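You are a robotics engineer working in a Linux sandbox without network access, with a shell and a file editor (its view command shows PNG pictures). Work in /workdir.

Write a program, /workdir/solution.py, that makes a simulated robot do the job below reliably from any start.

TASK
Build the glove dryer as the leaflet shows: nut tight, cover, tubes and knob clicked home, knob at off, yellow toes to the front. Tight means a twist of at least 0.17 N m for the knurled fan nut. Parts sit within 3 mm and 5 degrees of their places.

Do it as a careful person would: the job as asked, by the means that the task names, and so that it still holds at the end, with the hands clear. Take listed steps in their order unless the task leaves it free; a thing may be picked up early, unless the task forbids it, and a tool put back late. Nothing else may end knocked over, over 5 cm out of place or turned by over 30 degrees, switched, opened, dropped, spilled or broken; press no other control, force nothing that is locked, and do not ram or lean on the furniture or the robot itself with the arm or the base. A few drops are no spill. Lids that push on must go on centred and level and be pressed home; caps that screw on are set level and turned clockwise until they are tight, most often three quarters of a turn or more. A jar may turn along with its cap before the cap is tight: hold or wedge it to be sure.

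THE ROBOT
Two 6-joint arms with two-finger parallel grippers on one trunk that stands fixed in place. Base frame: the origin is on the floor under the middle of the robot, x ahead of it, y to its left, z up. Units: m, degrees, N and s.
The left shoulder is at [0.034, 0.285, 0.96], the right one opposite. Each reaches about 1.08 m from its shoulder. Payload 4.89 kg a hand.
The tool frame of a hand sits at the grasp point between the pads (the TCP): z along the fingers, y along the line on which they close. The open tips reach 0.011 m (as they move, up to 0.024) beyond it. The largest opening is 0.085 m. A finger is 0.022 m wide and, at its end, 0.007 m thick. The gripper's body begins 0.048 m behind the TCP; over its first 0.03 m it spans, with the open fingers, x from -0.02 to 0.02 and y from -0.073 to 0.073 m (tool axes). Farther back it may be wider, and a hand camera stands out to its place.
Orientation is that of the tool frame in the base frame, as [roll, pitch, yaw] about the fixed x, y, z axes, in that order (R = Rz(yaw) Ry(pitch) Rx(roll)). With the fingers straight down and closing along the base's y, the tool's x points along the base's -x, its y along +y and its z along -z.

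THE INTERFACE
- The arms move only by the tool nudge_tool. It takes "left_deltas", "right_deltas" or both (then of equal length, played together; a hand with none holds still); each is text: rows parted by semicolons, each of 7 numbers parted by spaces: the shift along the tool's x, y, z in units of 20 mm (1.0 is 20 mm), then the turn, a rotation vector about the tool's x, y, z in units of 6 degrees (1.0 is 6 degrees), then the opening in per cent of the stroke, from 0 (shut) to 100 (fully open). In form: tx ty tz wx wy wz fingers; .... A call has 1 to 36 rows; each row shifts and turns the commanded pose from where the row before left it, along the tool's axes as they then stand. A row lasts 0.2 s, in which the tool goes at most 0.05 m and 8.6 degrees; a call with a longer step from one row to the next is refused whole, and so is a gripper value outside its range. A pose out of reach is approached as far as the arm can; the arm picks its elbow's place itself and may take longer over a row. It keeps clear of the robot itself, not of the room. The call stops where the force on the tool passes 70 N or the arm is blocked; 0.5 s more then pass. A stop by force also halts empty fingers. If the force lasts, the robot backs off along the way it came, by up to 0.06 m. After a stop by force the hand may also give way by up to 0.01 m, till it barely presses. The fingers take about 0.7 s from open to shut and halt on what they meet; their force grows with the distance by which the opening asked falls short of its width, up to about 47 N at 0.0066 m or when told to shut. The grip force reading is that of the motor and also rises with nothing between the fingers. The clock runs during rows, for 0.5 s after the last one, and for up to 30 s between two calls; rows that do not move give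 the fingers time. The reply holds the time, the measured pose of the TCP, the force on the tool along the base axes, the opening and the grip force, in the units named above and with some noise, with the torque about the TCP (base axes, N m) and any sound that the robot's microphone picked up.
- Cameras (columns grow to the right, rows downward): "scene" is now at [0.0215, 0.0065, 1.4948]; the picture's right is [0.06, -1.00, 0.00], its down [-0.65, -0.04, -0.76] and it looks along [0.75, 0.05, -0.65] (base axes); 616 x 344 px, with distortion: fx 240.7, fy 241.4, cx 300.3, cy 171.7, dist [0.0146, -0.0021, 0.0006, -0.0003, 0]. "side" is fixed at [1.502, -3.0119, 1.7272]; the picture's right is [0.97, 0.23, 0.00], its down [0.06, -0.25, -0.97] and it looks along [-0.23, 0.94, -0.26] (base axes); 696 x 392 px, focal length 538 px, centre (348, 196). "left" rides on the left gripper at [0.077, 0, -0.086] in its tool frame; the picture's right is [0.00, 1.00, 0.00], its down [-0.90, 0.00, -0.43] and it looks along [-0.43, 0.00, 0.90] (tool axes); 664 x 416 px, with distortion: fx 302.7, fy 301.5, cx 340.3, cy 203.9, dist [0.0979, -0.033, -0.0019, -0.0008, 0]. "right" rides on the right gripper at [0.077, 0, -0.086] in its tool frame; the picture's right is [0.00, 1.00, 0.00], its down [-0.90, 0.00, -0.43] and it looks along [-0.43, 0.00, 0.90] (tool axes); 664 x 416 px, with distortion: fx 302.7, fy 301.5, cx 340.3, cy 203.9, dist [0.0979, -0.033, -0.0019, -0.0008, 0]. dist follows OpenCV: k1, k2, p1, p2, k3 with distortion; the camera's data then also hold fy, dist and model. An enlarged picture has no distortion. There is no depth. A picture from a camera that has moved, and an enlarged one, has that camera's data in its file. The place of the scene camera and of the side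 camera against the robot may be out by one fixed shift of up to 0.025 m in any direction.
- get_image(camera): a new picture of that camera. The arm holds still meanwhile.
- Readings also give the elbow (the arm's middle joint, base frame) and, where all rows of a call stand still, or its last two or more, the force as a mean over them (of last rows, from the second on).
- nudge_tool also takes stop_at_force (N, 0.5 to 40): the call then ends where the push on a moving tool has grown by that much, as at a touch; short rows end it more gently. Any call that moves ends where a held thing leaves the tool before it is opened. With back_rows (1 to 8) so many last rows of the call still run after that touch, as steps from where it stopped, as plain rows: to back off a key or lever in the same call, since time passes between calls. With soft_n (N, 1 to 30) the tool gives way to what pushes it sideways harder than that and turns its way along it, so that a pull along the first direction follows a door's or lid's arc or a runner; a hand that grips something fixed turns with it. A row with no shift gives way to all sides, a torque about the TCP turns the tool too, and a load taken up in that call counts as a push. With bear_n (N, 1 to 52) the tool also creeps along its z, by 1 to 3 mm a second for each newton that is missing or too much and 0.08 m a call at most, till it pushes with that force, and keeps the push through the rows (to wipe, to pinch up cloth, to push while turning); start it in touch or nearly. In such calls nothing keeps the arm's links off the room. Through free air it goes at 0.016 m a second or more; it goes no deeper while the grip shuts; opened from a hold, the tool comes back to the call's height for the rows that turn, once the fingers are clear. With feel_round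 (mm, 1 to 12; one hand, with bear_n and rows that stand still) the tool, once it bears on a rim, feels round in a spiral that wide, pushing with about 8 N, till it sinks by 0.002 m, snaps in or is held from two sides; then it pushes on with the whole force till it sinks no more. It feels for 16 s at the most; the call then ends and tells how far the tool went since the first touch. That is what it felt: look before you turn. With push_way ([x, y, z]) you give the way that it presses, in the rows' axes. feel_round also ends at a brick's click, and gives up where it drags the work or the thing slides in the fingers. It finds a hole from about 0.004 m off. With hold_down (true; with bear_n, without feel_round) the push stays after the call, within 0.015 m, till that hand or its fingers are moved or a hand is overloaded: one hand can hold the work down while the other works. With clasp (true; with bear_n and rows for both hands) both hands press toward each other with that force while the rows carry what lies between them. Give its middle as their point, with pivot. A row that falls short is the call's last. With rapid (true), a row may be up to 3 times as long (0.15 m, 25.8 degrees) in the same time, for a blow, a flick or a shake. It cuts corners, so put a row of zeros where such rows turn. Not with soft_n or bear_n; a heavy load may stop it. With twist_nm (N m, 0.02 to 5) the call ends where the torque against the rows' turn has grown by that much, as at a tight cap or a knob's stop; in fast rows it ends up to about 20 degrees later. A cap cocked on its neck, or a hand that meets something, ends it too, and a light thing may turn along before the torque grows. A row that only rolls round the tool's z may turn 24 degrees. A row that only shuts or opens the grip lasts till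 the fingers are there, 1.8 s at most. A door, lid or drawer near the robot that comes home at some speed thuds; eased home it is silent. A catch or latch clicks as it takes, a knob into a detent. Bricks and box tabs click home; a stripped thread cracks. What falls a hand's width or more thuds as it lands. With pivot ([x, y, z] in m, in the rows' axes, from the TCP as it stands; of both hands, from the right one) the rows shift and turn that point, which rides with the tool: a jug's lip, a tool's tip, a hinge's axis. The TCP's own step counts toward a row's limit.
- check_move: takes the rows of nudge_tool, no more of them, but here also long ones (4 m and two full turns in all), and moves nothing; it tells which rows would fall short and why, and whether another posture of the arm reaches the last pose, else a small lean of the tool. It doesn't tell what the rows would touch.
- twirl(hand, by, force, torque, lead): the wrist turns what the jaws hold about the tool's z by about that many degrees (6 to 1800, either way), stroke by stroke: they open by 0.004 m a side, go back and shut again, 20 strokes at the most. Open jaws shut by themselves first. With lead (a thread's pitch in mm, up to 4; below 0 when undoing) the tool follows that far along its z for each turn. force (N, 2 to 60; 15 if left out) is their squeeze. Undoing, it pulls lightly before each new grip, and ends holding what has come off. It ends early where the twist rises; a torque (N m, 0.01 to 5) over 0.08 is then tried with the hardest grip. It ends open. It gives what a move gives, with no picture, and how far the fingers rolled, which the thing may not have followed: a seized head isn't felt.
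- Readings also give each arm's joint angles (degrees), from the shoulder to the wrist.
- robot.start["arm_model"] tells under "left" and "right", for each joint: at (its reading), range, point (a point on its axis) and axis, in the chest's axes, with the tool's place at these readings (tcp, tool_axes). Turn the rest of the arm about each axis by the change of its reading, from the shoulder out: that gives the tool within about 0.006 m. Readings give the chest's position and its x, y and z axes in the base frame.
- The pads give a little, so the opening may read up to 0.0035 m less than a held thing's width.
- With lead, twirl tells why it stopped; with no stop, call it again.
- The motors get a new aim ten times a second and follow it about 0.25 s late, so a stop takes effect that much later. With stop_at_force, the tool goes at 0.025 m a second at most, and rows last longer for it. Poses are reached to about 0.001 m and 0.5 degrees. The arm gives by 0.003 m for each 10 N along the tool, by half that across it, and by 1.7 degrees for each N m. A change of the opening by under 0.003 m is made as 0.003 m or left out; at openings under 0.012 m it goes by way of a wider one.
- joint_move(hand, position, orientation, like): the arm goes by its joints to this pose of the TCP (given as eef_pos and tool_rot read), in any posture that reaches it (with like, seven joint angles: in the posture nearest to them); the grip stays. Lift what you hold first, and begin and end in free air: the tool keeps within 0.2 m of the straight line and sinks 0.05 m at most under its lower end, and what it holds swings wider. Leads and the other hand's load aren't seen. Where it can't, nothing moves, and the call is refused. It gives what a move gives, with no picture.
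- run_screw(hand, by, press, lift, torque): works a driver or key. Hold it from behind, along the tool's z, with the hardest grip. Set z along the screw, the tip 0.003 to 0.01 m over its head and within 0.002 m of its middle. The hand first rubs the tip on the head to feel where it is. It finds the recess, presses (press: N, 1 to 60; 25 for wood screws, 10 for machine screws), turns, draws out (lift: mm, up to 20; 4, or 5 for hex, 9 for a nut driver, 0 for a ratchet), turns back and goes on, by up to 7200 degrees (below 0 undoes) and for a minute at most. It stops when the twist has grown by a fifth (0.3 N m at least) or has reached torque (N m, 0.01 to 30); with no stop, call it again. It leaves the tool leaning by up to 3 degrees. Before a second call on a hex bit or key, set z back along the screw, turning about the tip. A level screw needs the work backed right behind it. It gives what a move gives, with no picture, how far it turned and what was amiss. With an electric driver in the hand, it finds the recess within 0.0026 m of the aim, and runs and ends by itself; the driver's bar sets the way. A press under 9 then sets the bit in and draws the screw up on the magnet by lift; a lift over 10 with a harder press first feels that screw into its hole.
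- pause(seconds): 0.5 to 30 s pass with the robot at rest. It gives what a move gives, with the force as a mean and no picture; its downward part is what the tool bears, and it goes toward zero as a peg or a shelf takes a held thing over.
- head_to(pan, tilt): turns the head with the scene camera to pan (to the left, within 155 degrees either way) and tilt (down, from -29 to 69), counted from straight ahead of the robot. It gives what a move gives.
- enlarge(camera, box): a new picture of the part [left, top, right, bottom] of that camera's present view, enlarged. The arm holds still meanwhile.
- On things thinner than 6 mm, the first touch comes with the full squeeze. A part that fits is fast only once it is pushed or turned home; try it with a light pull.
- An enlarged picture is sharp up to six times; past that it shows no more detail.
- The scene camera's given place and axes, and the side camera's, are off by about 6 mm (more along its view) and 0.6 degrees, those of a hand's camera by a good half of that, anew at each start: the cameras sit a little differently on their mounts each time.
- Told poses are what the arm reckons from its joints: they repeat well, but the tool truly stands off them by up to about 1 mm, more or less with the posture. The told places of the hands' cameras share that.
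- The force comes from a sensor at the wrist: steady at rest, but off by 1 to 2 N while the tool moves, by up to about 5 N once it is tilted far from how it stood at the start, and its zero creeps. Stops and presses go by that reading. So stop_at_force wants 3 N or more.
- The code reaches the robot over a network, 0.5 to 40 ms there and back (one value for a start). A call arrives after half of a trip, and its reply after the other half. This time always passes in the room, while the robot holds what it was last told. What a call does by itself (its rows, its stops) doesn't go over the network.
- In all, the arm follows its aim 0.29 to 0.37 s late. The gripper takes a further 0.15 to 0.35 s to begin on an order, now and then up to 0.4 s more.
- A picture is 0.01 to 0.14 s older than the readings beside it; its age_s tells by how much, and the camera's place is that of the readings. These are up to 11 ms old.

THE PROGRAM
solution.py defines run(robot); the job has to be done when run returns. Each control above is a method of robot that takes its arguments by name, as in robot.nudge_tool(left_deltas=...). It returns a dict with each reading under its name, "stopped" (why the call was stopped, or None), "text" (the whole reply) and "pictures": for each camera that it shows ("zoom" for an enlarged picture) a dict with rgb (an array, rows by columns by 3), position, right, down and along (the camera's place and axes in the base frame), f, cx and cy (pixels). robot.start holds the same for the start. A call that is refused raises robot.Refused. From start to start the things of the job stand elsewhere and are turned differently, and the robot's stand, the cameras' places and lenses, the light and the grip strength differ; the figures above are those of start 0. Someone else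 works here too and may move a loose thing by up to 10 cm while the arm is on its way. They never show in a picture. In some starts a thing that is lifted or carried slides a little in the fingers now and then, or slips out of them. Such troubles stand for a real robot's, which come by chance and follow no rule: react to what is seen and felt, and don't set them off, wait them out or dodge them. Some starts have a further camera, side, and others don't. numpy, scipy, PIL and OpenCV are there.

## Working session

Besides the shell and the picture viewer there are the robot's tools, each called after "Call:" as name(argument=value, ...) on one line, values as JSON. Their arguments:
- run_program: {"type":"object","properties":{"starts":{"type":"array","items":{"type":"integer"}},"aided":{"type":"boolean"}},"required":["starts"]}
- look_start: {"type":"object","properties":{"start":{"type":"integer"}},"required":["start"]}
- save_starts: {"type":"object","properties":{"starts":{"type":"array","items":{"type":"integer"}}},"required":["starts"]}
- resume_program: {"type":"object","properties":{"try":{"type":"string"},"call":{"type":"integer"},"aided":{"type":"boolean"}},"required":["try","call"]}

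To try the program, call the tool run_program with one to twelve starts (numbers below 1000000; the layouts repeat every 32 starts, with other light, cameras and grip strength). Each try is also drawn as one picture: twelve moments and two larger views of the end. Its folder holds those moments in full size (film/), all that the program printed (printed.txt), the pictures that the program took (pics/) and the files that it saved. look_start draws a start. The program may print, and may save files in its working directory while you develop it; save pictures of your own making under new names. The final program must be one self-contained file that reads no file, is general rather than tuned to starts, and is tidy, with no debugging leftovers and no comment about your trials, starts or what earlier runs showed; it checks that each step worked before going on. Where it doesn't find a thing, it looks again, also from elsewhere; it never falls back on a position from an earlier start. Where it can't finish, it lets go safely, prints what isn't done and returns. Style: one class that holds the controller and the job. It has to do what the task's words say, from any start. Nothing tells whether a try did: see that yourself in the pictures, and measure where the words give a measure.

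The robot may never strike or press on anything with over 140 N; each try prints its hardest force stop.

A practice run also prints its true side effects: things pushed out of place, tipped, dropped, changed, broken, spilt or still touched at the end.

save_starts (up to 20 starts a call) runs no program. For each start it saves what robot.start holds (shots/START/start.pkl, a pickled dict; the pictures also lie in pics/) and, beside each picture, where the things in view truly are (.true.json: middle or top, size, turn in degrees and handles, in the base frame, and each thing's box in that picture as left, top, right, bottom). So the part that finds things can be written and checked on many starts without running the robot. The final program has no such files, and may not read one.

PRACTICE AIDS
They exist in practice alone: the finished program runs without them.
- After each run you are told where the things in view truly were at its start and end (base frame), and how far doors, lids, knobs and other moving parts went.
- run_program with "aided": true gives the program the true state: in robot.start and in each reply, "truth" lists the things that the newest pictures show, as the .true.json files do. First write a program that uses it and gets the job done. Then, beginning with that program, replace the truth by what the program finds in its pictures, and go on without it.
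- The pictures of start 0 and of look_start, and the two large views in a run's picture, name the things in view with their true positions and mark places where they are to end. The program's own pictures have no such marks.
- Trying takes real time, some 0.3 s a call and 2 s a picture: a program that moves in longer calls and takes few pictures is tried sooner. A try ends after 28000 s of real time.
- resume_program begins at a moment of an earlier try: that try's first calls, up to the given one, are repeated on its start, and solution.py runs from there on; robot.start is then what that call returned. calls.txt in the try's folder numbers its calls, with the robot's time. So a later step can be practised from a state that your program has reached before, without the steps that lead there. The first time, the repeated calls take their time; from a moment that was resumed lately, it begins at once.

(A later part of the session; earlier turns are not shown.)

Call:
run_program(starts=[2012,2020,2021,2022,2023,2024,2025,2026,2027,2028])

```text
start 2012: the program ran to its end; ended at 1079 s after 511 calls; force stops 0; side effects: none; picture: runs/033_start2012/film.png
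truly, at the start (base frame, m): glove dryer base middle [0.856, -0.193, 0.787], turned -93.0 degrees; fan middle [0.857, 0.005, 0.749], turned -171.0 degrees; air filter middle [0.75, 0.42, 0.759], turned -84.0 degrees; scent cartridge middle [0.796, 0.036, 0.76], turned 90.0 degrees; seal collar middle [0.873, 0.333, 0.746], turned -125.0 degrees; boot nozzle middle [0.68, 0.174, 0.77], turned -124.0 degrees; seal collar middle [1.096, 0.328, 0.746], turned -158.0 degrees; boot nozzle middle [0.671, -0.473, 0.77], turned -83.0 degrees; seal collar middle [0.778, 0.234, 0.746], turned -41.0 degrees; glove nozzle middle [0.785, 0.324, 0.781], turned 100.0 degrees; seal collar middle [0.943, 0.167, 0.746], turned -50.0 degrees; glove nozzle middle [0.693, -0.391, 0.781], turned -87.0 degrees; knurled fan nut middle [0.798, 0.086, 0.745], turned -176.0 degrees; fan cover middle [0.679, -0.294, 0.77], turned 119.0 degrees; timer knob middle [0.703, -0.043, 0.748], turned -51.0 degrees; long air tube middle [1.003, 0.295, 0.81], turned 177.0 degrees
truly, at the end (base frame, m): glove dryer base middle [0.856, -0.193, 0.787], turned -93.0 degrees; fan middle [0.856, -0.193, 0.814], turned -68.0 degrees; air filter middle [0.855, -0.193, 0.82], turned -132.0 degrees; scent cartridge middle [0.927, -0.196, 0.822], turned 87.0 degrees; seal collar middle [0.905, -0.29, 0.807], turned -140.0 degrees; boot nozzle middle [0.89, -0.289, 0.963], turned -93.0 degrees; seal collar middle [0.798, -0.3, 0.807], turned -128.0 degrees; boot nozzle middle [0.9, -0.1, 0.963], turned -94.0 degrees; seal collar middle [0.915, -0.101, 0.807], turned -163.0 degrees; glove nozzle middle [0.799, -0.3, 0.915], turned -93.0 degrees; seal collar middle [0.808, -0.08, 0.807], turned -69.0 degrees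; glove nozzle middle [0.809, -0.081, 0.915], turned 87.0 degrees; fan cover middle [0.856, -0.193, 0.832], turned 131.0 degrees; timer knob middle [0.788, -0.19, 0.809], turned -92.0 degrees; long air tube middle [0.906, -0.29, 0.883], turned 129.0 degrees; long air tube middle [0.915, -0.101, 0.883], turned -147.0 degrees
the glove dryer is built

start 2020: the program ran to its end; ended at 1030 s after 515 calls; force stops 0; side effects: none; picture: runs/033_start2020/film.png
truly, at the start (base frame, m): glove dryer base middle [0.909, -0.157, 0.787], turned -98.0 degrees; fan middle [0.871, 0.06, 0.749], turned 8.0 degrees; air filter middle [0.829, 0.322, 0.759], turned -45.0 degrees; scent cartridge middle [0.876, 0.131, 0.76], turned 121.0 degrees; seal collar middle [0.814, 0.43, 0.746], turned -12.0 degrees; boot nozzle middle [0.942, 0.359, 0.77], turned 163.0 degrees; seal collar middle [0.669, 0.346, 0.746], turned 83.0 degrees; boot nozzle middle [0.788, -0.433, 0.77], turned -101.0 degrees; seal collar middle [0.685, 0.117, 0.746], turned -60.0 degrees; glove nozzle middle [1.044, 0.147, 0.781], turned -118.0 degrees; seal collar middle [0.8, 0.126, 0.746], turned -83.0 degrees; glove nozzle middle [0.696, -0.448, 0.781], turned 134.0 degrees; knurled fan nut middle [0.732, 0.046, 0.745], turned 160.0 degrees; fan cover middle [0.718, -0.228, 0.77], turned 80.0 degrees; timer knob middle [0.747, -0.007, 0.748], turned -72.0 degrees; long air tube middle [1.07, 0.344, 0.758], turned 85.0 degrees
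truly, at the end (base frame, m): glove dryer base middle [0.908, -0.158, 0.787], turned -98.0 degrees; fan middle [0.908, -0.158, 0.814], turned 45.0 degrees; air filter middle [0.909, -0.158, 0.82], turned -83.0 degrees; scent cartridge middle [0.981, -0.168, 0.821], turned 82.0 degrees; seal collar middle [0.842, -0.259, 0.807], turned -131.0 degrees; boot nozzle middle [0.935, -0.258, 0.963], turned -98.0 degrees; seal collar middle [0.873, -0.042, 0.807], turned 59.0 degrees; boot nozzle middle [0.961, -0.069, 0.963], turned -99.0 degrees; seal collar middle [0.976, -0.072, 0.807], turned -66.0 degrees; glove nozzle middle [0.872, -0.041, 0.915], turned -98.0 degrees; seal collar middle [0.95, -0.259, 0.807], turned -120.0 degrees; glove nozzle middle [0.842, -0.259, 0.915], turned -99.0 degrees; knurled fan nut middle [0.908, -0.158, 0.828], turned 143.0 degrees; fan cover middle [0.908, -0.158, 0.832], turned 87.0 degrees; timer knob middle [0.841, -0.148, 0.809], turned -96.0 degrees; long air tube middle [0.95, -0.259, 0.883], turned 177.0 degrees
the glove dryer is built

start 2021: the program ran to its end; ended at 1013 s after 493 calls; force stops 0; side effects: none; picture: runs/033_start2021/film.png
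truly, at the start (base frame, m): glove dryer base middle [0.892, -0.157, 0.787], turned -93.0 degrees; fan middle [0.994, 0.052, 0.749], turned 65.0 degrees; air filter middle [0.717, 0.269, 0.759], turned -19.0 degrees; scent cartridge middle [0.83, 0.044, 0.76], turned 25.0 degrees; seal collar middle [0.632, 0.39, 0.746], turned -108.0 degrees; boot nozzle middle [0.722, 0.139, 0.77], turned 51.0 degrees; seal collar middle [0.834, 0.111, 0.746], turned -97.0 degrees; boot nozzle middle [0.697, -0.181, 0.77], turned 58.0 degrees; seal collar middle [1.012, 0.161, 0.746], turned 16.0 degrees; glove nozzle middle [0.879, 0.395, 0.781], turned 124.0 degrees; seal collar middle [0.909, 0.052, 0.746], turned 80.0 degrees; glove nozzle middle [0.78, -0.411, 0.781], turned 168.0 degrees; knurled fan nut middle [0.674, -0.002, 0.745], turned 103.0 degrees; fan cover middle [0.712, -0.327, 0.77], turned 166.0 degrees; timer knob middle [0.662, -0.104, 0.748], turned -39.0 degrees; long air tube middle [0.863, 0.303, 0.81], turned -179.0 degrees
truly, at the end (base frame, m): glove dryer base middle [0.891, -0.158, 0.787], turned -93.0 degrees; fan middle [0.892, -0.159, 0.814], turned 76.0 degrees; air filter middle [0.892, -0.159, 0.82], turned -53.0 degrees; scent cartridge middle [0.965, -0.161, 0.821], turned 87.0 degrees; seal collar middle [0.941, -0.256, 0.807], turned -126.0 degrees; boot nozzle middle [0.935, -0.065, 0.963], turned -93.0 degrees; seal collar middle [0.951, -0.066, 0.807], turned -118.0 degrees; boot nozzle middle [0.926, -0.255, 0.963], turned -93.0 degrees; seal collar middle [0.834, -0.265, 0.807], turned -18.0 degrees; glove nozzle middle [0.835, -0.265, 0.915], turned -93.0 degrees; seal collar middle [0.845, -0.045, 0.807], turned 138.0 degrees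; glove nozzle middle [0.846, -0.045, 0.915], turned -93.0 degrees; knurled fan nut middle [0.891, -0.158, 0.828], turned 74.0 degrees; fan cover middle [0.891, -0.158, 0.832], turned 178.0 degrees; timer knob middle [0.823, -0.154, 0.809], turned -95.0 degrees; long air tube middle [0.951, -0.066, 0.883], turned 148.0 degrees
the glove dryer is built

start 2022: the program ran to its end; ended at 975 s after 511 calls; force stops 0; side effects: none; picture: runs/033_start2022/film.png
truly, at the start (base frame, m): glove dryer base middle [0.887, -0.176, 0.787], turned 74.0 degrees; fan middle [0.66, 0.034, 0.749], turned -130.0 degrees; air filter middle [0.745, 0.413, 0.759], turned -6.0 degrees; scent cartridge middle [0.713, -0.251, 0.76], turned 22.0 degrees; seal collar middle [0.651, 0.279, 0.746], turned -99.0 degrees; boot nozzle middle [1.006, 0.42, 0.77], turned -155.0 degrees; seal collar middle [0.879, 0.128, 0.746], turned 1.0 degrees; boot nozzle middle [0.891, -0.448, 0.77], turned 164.0 degrees; seal collar middle [0.679, 0.19, 0.746], turned -147.0 degrees; glove nozzle middle [0.684, 0.111, 0.781], turned 94.0 degrees; seal collar middle [1.0, 0.181, 0.746], turned -84.0 degrees; glove nozzle middle [0.693, -0.445, 0.781], turned -59.0 degrees; knurled fan nut middle [0.71, -0.038, 0.745], turned -178.0 degrees; fan cover middle [0.69, -0.325, 0.77], turned -111.0 degrees; timer knob middle [0.718, -0.18, 0.748], turned -85.0 degrees; long air tube middle [0.867, 0.343, 0.758], turned -108.0 degrees
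truly, at the end (base frame, m): glove dryer base middle [0.886, -0.176, 0.787], turned 74.0 degrees; fan middle [0.886, -0.175, 0.814], turned -145.0 degrees; air filter middle [0.886, -0.176, 0.82], turned -50.0 degrees; scent cartridge middle [0.817, -0.157, 0.821], turned 75.0 degrees; seal collar middle [0.966, -0.085, 0.807], turned -129.0 degrees; boot nozzle middle [0.822, -0.256, 0.963], turned 74.0 degrees; seal collar middle [0.808, -0.253, 0.807], turned -45.0 degrees; boot nozzle middle [0.873, -0.074, 0.963], turned 74.0 degrees; seal collar middle [0.859, -0.069, 0.807], turned -161.0 degrees; glove nozzle middle [0.907, -0.296, 0.915], turned 75.0 degrees; seal collar middle [0.907, -0.296, 0.807], turned -83.0 degrees; glove nozzle middle [0.966, -0.085, 0.915], turned 75.0 degrees; knurled fan nut middle [0.886, -0.176, 0.828], turned 173.0 degrees; fan cover middle [0.886, -0.176, 0.832], turned -97.0 degrees; timer knob middle [0.952, -0.194, 0.809], turned 75.0 degrees; long air tube middle [0.808, -0.253, 0.883], turned 104.0 degrees
the glove dryer is built

start 2023: the program ran to its end; ended at 1116 s after 570 calls; force stops 0; side effects: none; picture: runs/033_start2023/film.png
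truly, at the start (base frame, m): glove dryer base middle [0.872, -0.173, 0.787], turned -90.0 degrees; fan middle [0.652, 0.153, 0.749], turned -98.0 degrees; air filter middle [0.948, 0.263, 0.759], turned -170.0 degrees; scent cartridge middle [0.925, -0.405, 0.76], turned 156.0 degrees; seal collar middle [0.761, 0.294, 0.746], turned -16.0 degrees; boot nozzle middle [0.912, 0.422, 0.77], turned 68.0 degrees; seal collar middle [0.69, 0.41, 0.746], turned -151.0 degrees; boot nozzle middle [1.073, -0.18, 0.77], turned 62.0 degrees; seal collar middle [0.706, 0.066, 0.746], turned -171.0 degrees; glove nozzle middle [0.787, 0.452, 0.781], turned 91.0 degrees; seal collar middle [0.757, 0.162, 0.746], turned -44.0 degrees; glove nozzle middle [0.707, -0.448, 0.781], turned -10.0 degrees; knurled fan nut middle [0.712, -0.134, 0.745], turned -174.0 degrees; fan cover middle [0.711, -0.323, 0.77], turned 72.0 degrees; timer knob middle [0.665, -0.059, 0.748], turned 10.0 degrees; long air tube middle [1.038, 0.162, 0.81], turned 167.0 degrees
truly, at the end (base frame, m): glove dryer base middle [0.871, -0.173, 0.787], turned -90.0 degrees; fan middle [0.871, -0.173, 0.814], turned -114.0 degrees; air filter middle [0.871, -0.173, 0.82], turned 160.0 degrees; scent cartridge middle [0.943, -0.173, 0.821], turned 90.0 degrees; seal collar middle [0.817, -0.283, 0.807], turned -61.0 degrees; boot nozzle middle [0.91, -0.268, 0.963], turned -90.0 degrees; seal collar middle [0.819, -0.063, 0.807], turned 165.0 degrees; boot nozzle middle [0.911, -0.077, 0.963], turned -91.0 degrees; seal collar middle [0.926, -0.078, 0.807], turned 160.0 degrees; glove nozzle middle [0.818, -0.283, 0.915], turned 89.0 degrees; seal collar middle [0.926, -0.268, 0.807], turned -150.0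 degrees; glove nozzle middle [0.82, -0.062, 0.915], turned 89.0 degrees; knurled fan nut middle [0.871, -0.173, 0.828], turned 178.0 degrees; fan cover middle [0.871, -0.173, 0.832], turned 86.0 degrees; timer knob middle [0.803, -0.172, 0.809], turned -90.0 degrees; long air tube middle [0.925, -0.268, 0.883], turned 137.0 degrees
the glove dryer is built

start 2024: the program ran to its end; ended at 1127 s after 625 calls; force stops 0; side effects: none; picture: runs/033_start2024/film.png
truly, at the start (base frame, m): glove dryer base middle [0.866, -0.182, 0.787], turned 92.0 degrees; fan middle [0.783, 0.207, 0.749], turned -2.0 degrees; air filter middle [0.704, 0.414, 0.759], turned -141.0 degrees; scent cartridge middle [0.669, -0.015, 0.76], turned -43.0 degrees; seal collar middle [0.692, 0.331, 0.746], turned 1.0 degrees; boot nozzle middle [0.8, 0.386, 0.77], turned -81.0 degrees; seal collar middle [0.8, 0.084, 0.746], turned 91.0 degrees; boot nozzle middle [0.695, -0.179, 0.77], turned 4.0 degrees; seal collar middle [0.657, 0.239, 0.746], turned -39.0 degrees; glove nozzle middle [0.996, 0.154, 0.781], turned -99.0 degrees; seal collar middle [0.855, 0.287, 0.746], turned -96.0 degrees; glove nozzle middle [0.9, -0.429, 0.781], turned -132.0 degrees; knurled fan nut middle [0.728, -0.003, 0.745], turned -180.0 degrees; fan cover middle [0.68, -0.318, 0.77], turned -70.0 degrees; timer knob middle [0.671, -0.078, 0.748], turned -24.0 degrees; long air tube middle [0.957, 0.367, 0.758], turned -173.0 degrees
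truly, at the end (base frame, m): glove dryer base middle [0.866, -0.182, 0.787], turned 91.0 degrees; fan middle [0.867, -0.181, 0.814], turned -31.0 degrees; air filter middle [0.866, -0.181, 0.82], turned 161.0 degrees; scent cartridge middle [0.794, -0.184, 0.821], turned -89.0 degrees; seal collar middle [0.814, -0.278, 0.807], turned -30.0 degrees; boot nozzle middle [0.829, -0.277, 0.963], turned 91.0 degrees; seal collar middle [0.916, -0.071, 0.807], turned 78.0 degrees; boot nozzle middle [0.824, -0.088, 0.963], turned 91.0 degrees; seal collar middle [0.809, -0.088, 0.807], turned -82.0 degrees; glove nozzle middle [0.921, -0.29, 0.915], turned 91.0 degrees; seal collar middle [0.921, -0.29, 0.807], turned -125.0 degrees; glove nozzle middle [0.916, -0.07, 0.915], turned -88.0 degrees; knurled fan nut middle [0.866, -0.182, 0.828], turned 173.0 degrees; fan cover middle [0.866, -0.182, 0.832], turned -69.0 degrees; timer knob middle [0.934, -0.18, 0.809], turned 92.0 degrees; long air tube middle [0.814, -0.278, 0.883], turned 103.0 degrees
trying again, as the cartridge slipped out of the fingers
trying again, as the long tube slipped out of the fingers
the glove dryer is built

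start 2025: the program ran to its end; ended at 1092 s after 536 calls; force stops 0; side effects: none; picture: runs/033_start2025/film.png
truly, at the start (base frame, m): glove dryer base middle [0.861, -0.204, 0.787], turned 89.0 degrees; fan middle [0.709, 0.205, 0.749], turned -34.0 degrees; air filter middle [0.838, 0.411, 0.759], turned 20.0 degrees; scent cartridge middle [0.836, 0.003, 0.76], turned 173.0 degrees; seal collar middle [0.706, 0.407, 0.746], turned 22.0 degrees; boot nozzle middle [0.848, 0.302, 0.77], turned 139.0 degrees; seal collar middle [0.744, 0.012, 0.746], turned 96.0 degrees; boot nozzle middle [0.806, -0.427, 0.77], turned 98.0 degrees; seal collar middle [0.744, 0.288, 0.746], turned -78.0 degrees; glove nozzle middle [0.987, 0.174, 0.781], turned 55.0 degrees; seal collar middle [0.692, 0.113, 0.746], turned -25.0 degrees; glove nozzle middle [0.677, -0.475, 0.781], turned -127.0 degrees; knurled fan nut middle [0.773, 0.109, 0.745], turned -112.0 degrees; fan cover middle [0.693, -0.247, 0.77], turned 173.0 degrees; timer knob middle [0.675, -0.104, 0.748], turned -48.0 degrees; long air tube middle [0.971, 0.281, 0.81], turned 165.0 degrees
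truly, at the end (base frame, m): glove dryer base middle [0.861, -0.205, 0.787], turned 89.0 degrees; fan middle [0.861, -0.205, 0.814], turned -66.0 degrees; air filter middle [0.86, -0.204, 0.82], turned -12.0 degrees; scent cartridge middle [0.788, -0.203, 0.821], turned 89.0 degrees; seal collar middle [0.91, -0.316, 0.807], turned -39.0 degrees; boot nozzle middle [0.819, -0.299, 0.963], turned 89.0 degrees; seal collar middle [0.807, -0.109, 0.807], turned 36.0 degrees; boot nozzle middle [0.823, -0.109, 0.963], turned 88.0 degrees; seal collar middle [0.803, -0.299, 0.807], turned -89.0 degrees; glove nozzle middle [0.91, -0.316, 0.915], turned -92.0 degrees; seal collar middle [0.915, -0.096, 0.807], turned -41.0 degrees; glove nozzle middle [0.915, -0.096, 0.915], turned -91.0 degrees; knurled fan nut middle [0.861, -0.205, 0.828], turned -153.0 degrees; fan cover middle [0.861, -0.205, 0.832], turned 172.0 degrees; timer knob middle [0.928, -0.206, 0.809], turned 88.0 degrees; long air tube middle [0.803, -0.298, 0.883], turned 118.0 degrees
the glove dryer is built

start 2026: the program ran to its end; ended at 1125 s after 592 calls; force stops 0; side effects: none; picture: runs/033_start2026/film.png
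truly, at the start (base frame, m): glove dryer base middle [0.866, -0.127, 0.787], turned -87.0 degrees; fan middle [0.664, 0.274, 0.749], turned -55.0 degrees; air filter middle [0.898, 0.125, 0.759], turned -104.0 degrees; scent cartridge middle [0.726, 0.073, 0.76], turned -92.0 degrees; seal collar middle [0.705, 0.456, 0.746], turned 5.0 degrees; boot nozzle middle [0.73, 0.38, 0.77], turned -110.0 degrees; seal collar middle [0.759, 0.236, 0.746], turned 176.0 degrees; boot nozzle middle [1.039, -0.148, 0.77], turned -25.0 degrees; seal collar middle [0.714, 0.151, 0.746], turned 150.0 degrees; glove nozzle middle [1.045, 0.342, 0.781], turned -4.0 degrees; seal collar middle [0.825, 0.364, 0.746], turned 28.0 degrees; glove nozzle middle [0.681, -0.407, 0.781], turned 41.0 degrees; knurled fan nut middle [0.819, 0.076, 0.745], turned -39.0 degrees; fan cover middle [0.828, -0.349, 0.77], turned -158.0 degrees; timer knob middle [0.693, -0.056, 0.748], turned -78.0 degrees; long air tube middle [0.936, 0.313, 0.81], turned 170.0 degrees
truly, at the end (base frame, m): glove dryer base middle [0.864, -0.128, 0.787], turned -88.0 degrees; fan middle [0.865, -0.128, 0.814], turned -83.0 degrees; air filter middle [0.865, -0.128, 0.82], turned -116.0 degrees; scent cartridge middle [0.937, -0.125, 0.821], turned -87.0 degrees; seal collar middle [0.816, -0.241, 0.807], turned -129.0 degrees; boot nozzle middle [0.908, -0.222, 0.963], turned -88.0 degrees; seal collar middle [0.923, -0.22, 0.807], turned -171.0 degrees; boot nozzle middle [0.901, -0.032, 0.963], turned -87.0 degrees; seal collar middle [0.916, -0.032, 0.807], turned 152.0 degrees; glove nozzle middle [0.817, -0.24, 0.915], turned 92.0 degrees; seal collar middle [0.808, -0.02, 0.807], turned 0.0 degrees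; glove nozzle middle [0.808, -0.022, 0.915], turned 91.0 degrees; fan cover middle [0.864, -0.128, 0.832], turned -140.0 degrees; timer knob middle [0.796, -0.131, 0.809], turned -88.0 degrees; long air tube middle [0.915, -0.031, 0.883], turned 142.0 degrees; long air tube middle [0.923, -0.221, 0.883], turned -160.0 degrees
trying again, as the fingers did not close on the boot nozzle as they should
the glove dryer is built

start 2027: the program ran to its end; ended at 1465 s after 756 calls; force stops 0; side effects: none; picture: runs/033_start2027/film.png
truly, at the start (base frame, m): glove dryer base middle [0.854, -0.208, 0.787], turned -91.0 degrees; fan middle [1.002, -0.086, 0.749], turned 23.0 degrees; air filter middle [0.873, 0.296, 0.759], turned -17.0 degrees; scent cartridge middle [0.873, 0.01, 0.76], turned 62.0 degrees; seal collar middle [0.673, 0.189, 0.746], turned -177.0 degrees; boot nozzle middle [0.696, 0.445, 0.77], turned -134.0 degrees; seal collar middle [1.077, 0.407, 0.746], turned 159.0 degrees; boot nozzle middle [0.839, -0.408, 0.77], turned -83.0 degrees; seal collar middle [0.749, 0.344, 0.746], turned -44.0 degrees; glove nozzle middle [0.803, 0.103, 0.781], turned 43.0 degrees; seal collar middle [0.679, 0.087, 0.746], turned 173.0 degrees; glove nozzle middle [0.714, -0.446, 0.781], turned -109.0 degrees; knurled fan nut middle [0.748, 0.017, 0.745], turned -28.0 degrees; fan cover middle [0.681, -0.257, 0.77], turned -171.0 degrees; timer knob middle [0.705, -0.09, 0.748], turned -48.0 degrees; long air tube middle [0.976, 0.221, 0.758], turned -166.0 degrees
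truly, at the end (base frame, m): glove dryer base middle [0.851, -0.209, 0.787], turned -91.0 degrees; fan middle [0.851, -0.208, 0.814], turned -82.0 degrees; air filter middle [0.851, -0.208, 0.82], turned -18.0 degrees; scent cartridge middle [0.925, -0.21, 0.821], turned 88.0 degrees; seal collar middle [0.905, -0.305, 0.807], turned 152.0 degrees; boot nozzle middle [0.893, -0.115, 0.963], turned -92.0 degrees; seal collar middle [0.801, -0.097, 0.807], turned 67.0 degrees; boot nozzle middle [0.889, -0.304, 0.963], turned -91.0 degrees; seal collar middle [0.796, -0.317, 0.807], turned -94.0 degrees; glove nozzle middle [0.796, -0.318, 0.915], turned -93.0 degrees; seal collar middle [0.909, -0.115, 0.807], turned 142.0 degrees; glove nozzle middle [0.802, -0.098, 0.915], turned -91.0 degrees; knurled fan nut middle [0.851, -0.209, 0.828], turned -84.0 degrees; fan cover middle [0.851, -0.209, 0.832], turned -172.0 degrees; timer knob middle [0.783, -0.207, 0.809], turned -91.0 degrees; long air tube middle [0.909, -0.115, 0.883], turned 147.0 degrees
trying again, as the boot nozzle slipped out of the fingers
trying again, as the boot nozzle slipped out of the fingers
trying again, as the fingers met something at the boot nozzle
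the glove dryer is built

start 2028: the program ran to its end; ended at 1037 s after 526 calls; force stops 0; side effects: none; picture: runs/033_start2028/film.png
truly, at the start (base frame, m): glove dryer base middle [0.895, -0.173, 0.787], turned -90.0 degrees; fan middle [0.701, 0.037, 0.749], turned 162.0 degrees; air filter middle [0.696, 0.119, 0.759], turned -92.0 degrees; scent cartridge middle [0.739, -0.32, 0.76], turned -4.0 degrees; seal collar middle [0.704, 0.315, 0.746], turned 0.0 degrees; boot nozzle middle [0.889, 0.405, 0.77], turned -102.0 degrees; seal collar middle [0.779, 0.13, 0.746], turned -126.0 degrees; boot nozzle middle [0.91, -0.391, 0.77], turned -161.0 degrees; seal collar middle [0.675, 0.413, 0.746], turned 0.0 degrees; glove nozzle middle [0.78, 0.367, 0.781], turned -20.0 degrees; seal collar middle [0.856, 0.122, 0.746], turned -171.0 degrees; glove nozzle middle [0.697, -0.422, 0.781], turned -96.0 degrees; knurled fan nut middle [0.808, 0.035, 0.745], turned 176.0 degrees; fan cover middle [0.719, -0.256, 0.77], turned -84.0 degrees; timer knob middle [0.696, -0.081, 0.748], turned 59.0 degrees; long air tube middle [0.882, 0.312, 0.81], turned -158.0 degrees
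truly, at the end (base frame, m): glove dryer base middle [0.895, -0.173, 0.787], turned -90.0 degrees; fan middle [0.894, -0.173, 0.814], turned 131.0 degrees; air filter middle [0.895, -0.172, 0.82], turned -122.0 degrees; scent cartridge middle [0.967, -0.173, 0.821], turned -90.0 degrees; seal collar middle [0.843, -0.063, 0.807], turned -30.0 degrees; boot nozzle middle [0.934, -0.078, 0.963], turned -90.0 degrees; seal collar middle [0.95, -0.078, 0.807], turned -141.0 degrees; boot nozzle middle [0.935, -0.268, 0.963], turned -90.0 degrees; seal collar middle [0.843, -0.282, 0.807], turned -75.0 degrees; glove nozzle middle [0.844, -0.282, 0.915], turned 89.0 degrees; seal collar middle [0.95, -0.268, 0.807], turned -153.0 degrees; glove nozzle middle [0.843, -0.063, 0.915], turned 89.0 degrees; knurled fan nut middle [0.895, -0.173, 0.828], turned 100.0 degrees; fan cover middle [0.895, -0.173, 0.832], turned -69.0 degrees; timer knob middle [0.827, -0.173, 0.809], turned -90.0 degrees; long air tube middle [0.95, -0.268, 0.883], turned 157.0 degrees
the glove dryer is built
```

View /workdir/runs/033_start2012/film.png

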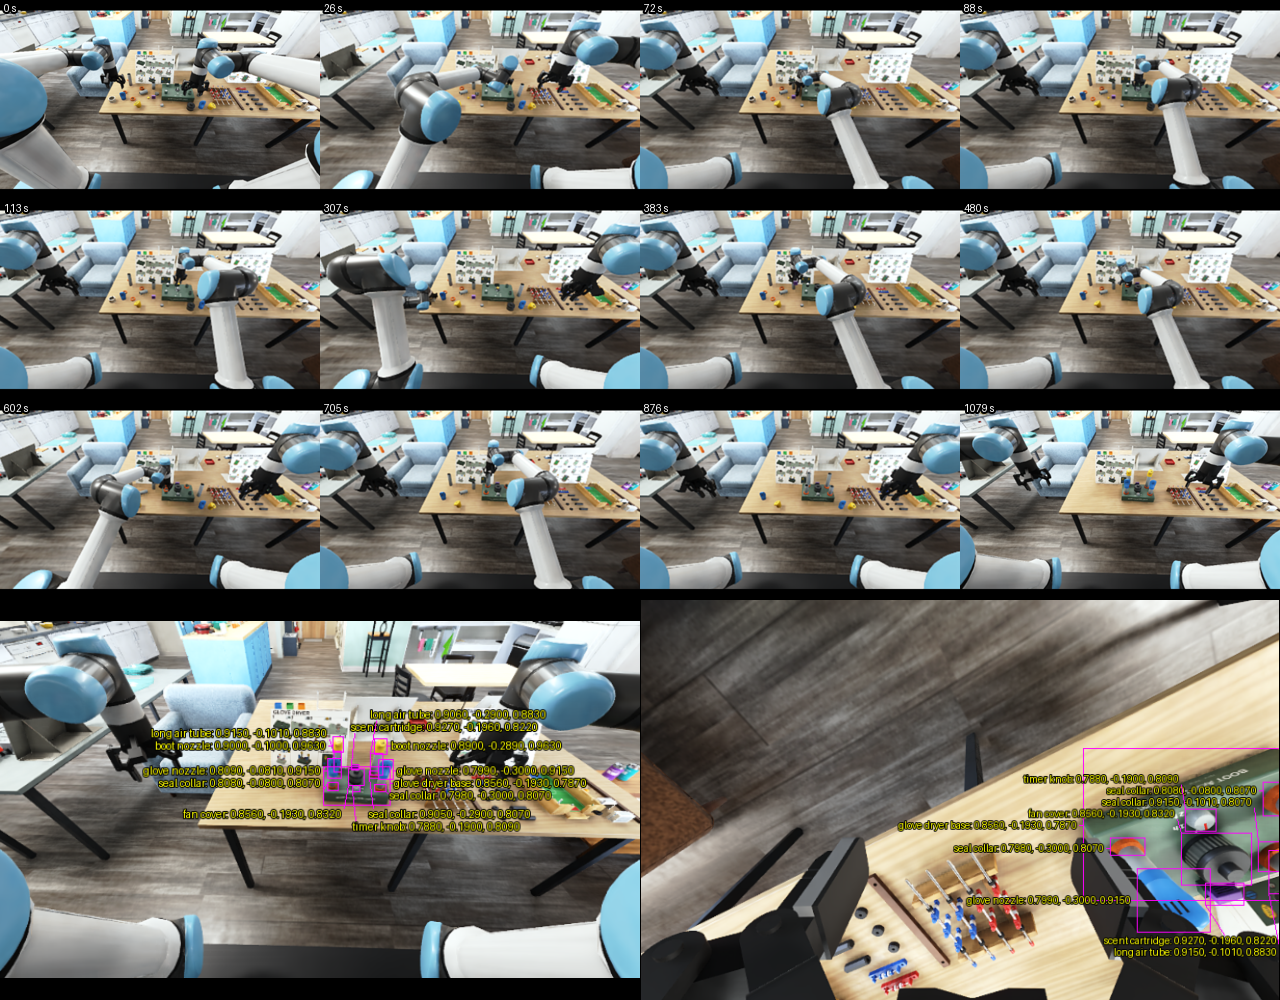

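View /workdir/runs/033_start2027/film.png

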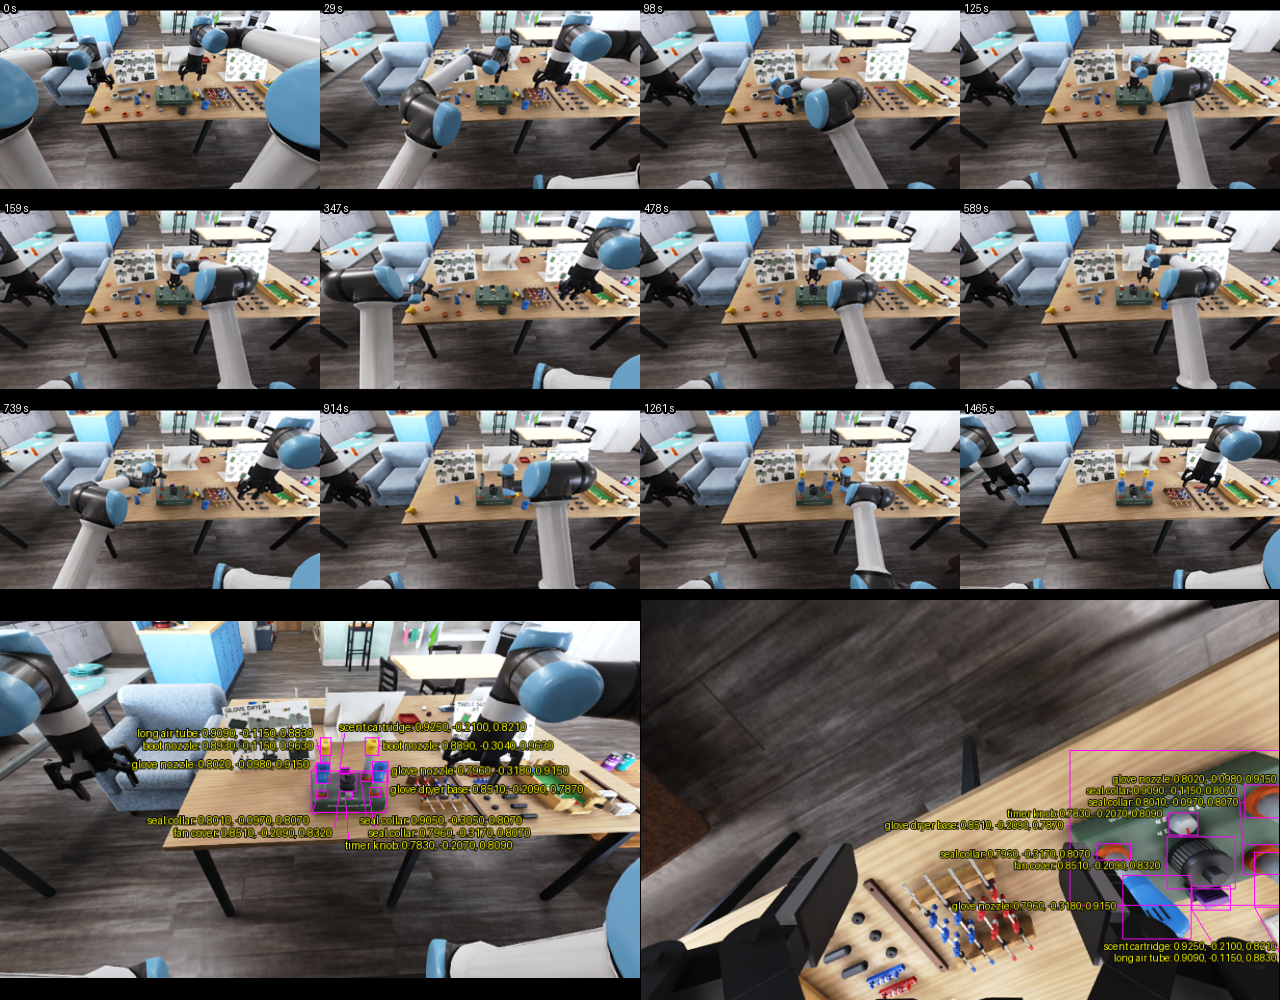

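```bash
cd /workdir && ls runs/033_start2027 runs/033_start2027/film; cat runs/033_start2027/printed.txt; grep -n -i "twirl" runs/033_start20*/calls.txt | cut -c1-200
```

```text
runs/033_start2027:
calls.txt
film
film.png
pics
printed.txt
solution.py

runs/033_start2027/film:
00_0s.png
01_29s.png
02_98s.png
03_125s.png
04_159s.png
05_347s.png
06_478s.png
07_589s.png
08_739s.png
09_914s.png
10_1261s.png
11_1465s.png
trying again, as the boot nozzle slipped out of the fingers
trying again, as the boot nozzle slipped out of the fingers
trying again, as the fingers met something at the boot nozzle
the glove dryer is built
runs/033_start2012/calls.txt:95:95 184.0 s twirl
runs/033_start2012/calls.txt:96:96 252.1 s twirl
runs/033_start2012/calls.txt:97:97 290.3 s twirl
runs/033_start2020/calls.txt:94:94 182.0 s twirl
runs/033_start2020/calls.txt:95:95 245.5 s twirl
runs/033_start2020/calls.txt:96:96 282.0 s twirl
runs/033_start2021/calls.txt:93:93 190.2 s twirl
runs/033_start2021/calls.txt:94:94 257.7 s twirl
runs/033_start2021/calls.txt:95:95 296.7 s twirl
runs/033_start2022/calls.txt:94:94 178.3 s twirl
runs/033_start2022/calls.txt:95:95 242.3 s twirl
runs/033_start2022/calls.txt:96:96 278.4 s twirl
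runs/033_start2023/calls.txt:149:149 243.3 s twirl
runs/033_start2023/calls.txt:150:150 307.4 s twirl
runs/033_start2023/calls.txt:151:151 345.3 s twirl
runs/033_start2024/calls.txt:93:93 175.8 s twirl
runs/033_start2024/calls.txt:94:94 238.2 s twirl
runs/033_start2024/calls.txt:95:95 274.2 s twirl
runs/033_start2025/calls.txt:93:93 179.8 s twirl
runs/033_start2025/calls.txt:94:94 244.4 s twirl
runs/033_start2025/calls.txt:95:95 281.0 s twirl
runs/033_start2026/calls.txt:163:163 278.6 s twirl
runs/033_start2026/calls.txt:164:164 342.5 s twirl
runs/033_start2026/calls.txt:165:165 378.9 s twirl
runs/033_start2027/calls.txt:109:109 224.2 s twirl
runs/033_start2027/calls.txt:110:110 291.1 s twirl
runs/033_start2027/calls.txt:111:111 328.4 s twirl
runs/033_start2028/calls.txt:92:92 181.5 s twirl
runs/033_start2028/calls.txt:93:93 248.5 s twirl
runs/033_start2028/calls.txt:94:94 287.3 s twirl
```

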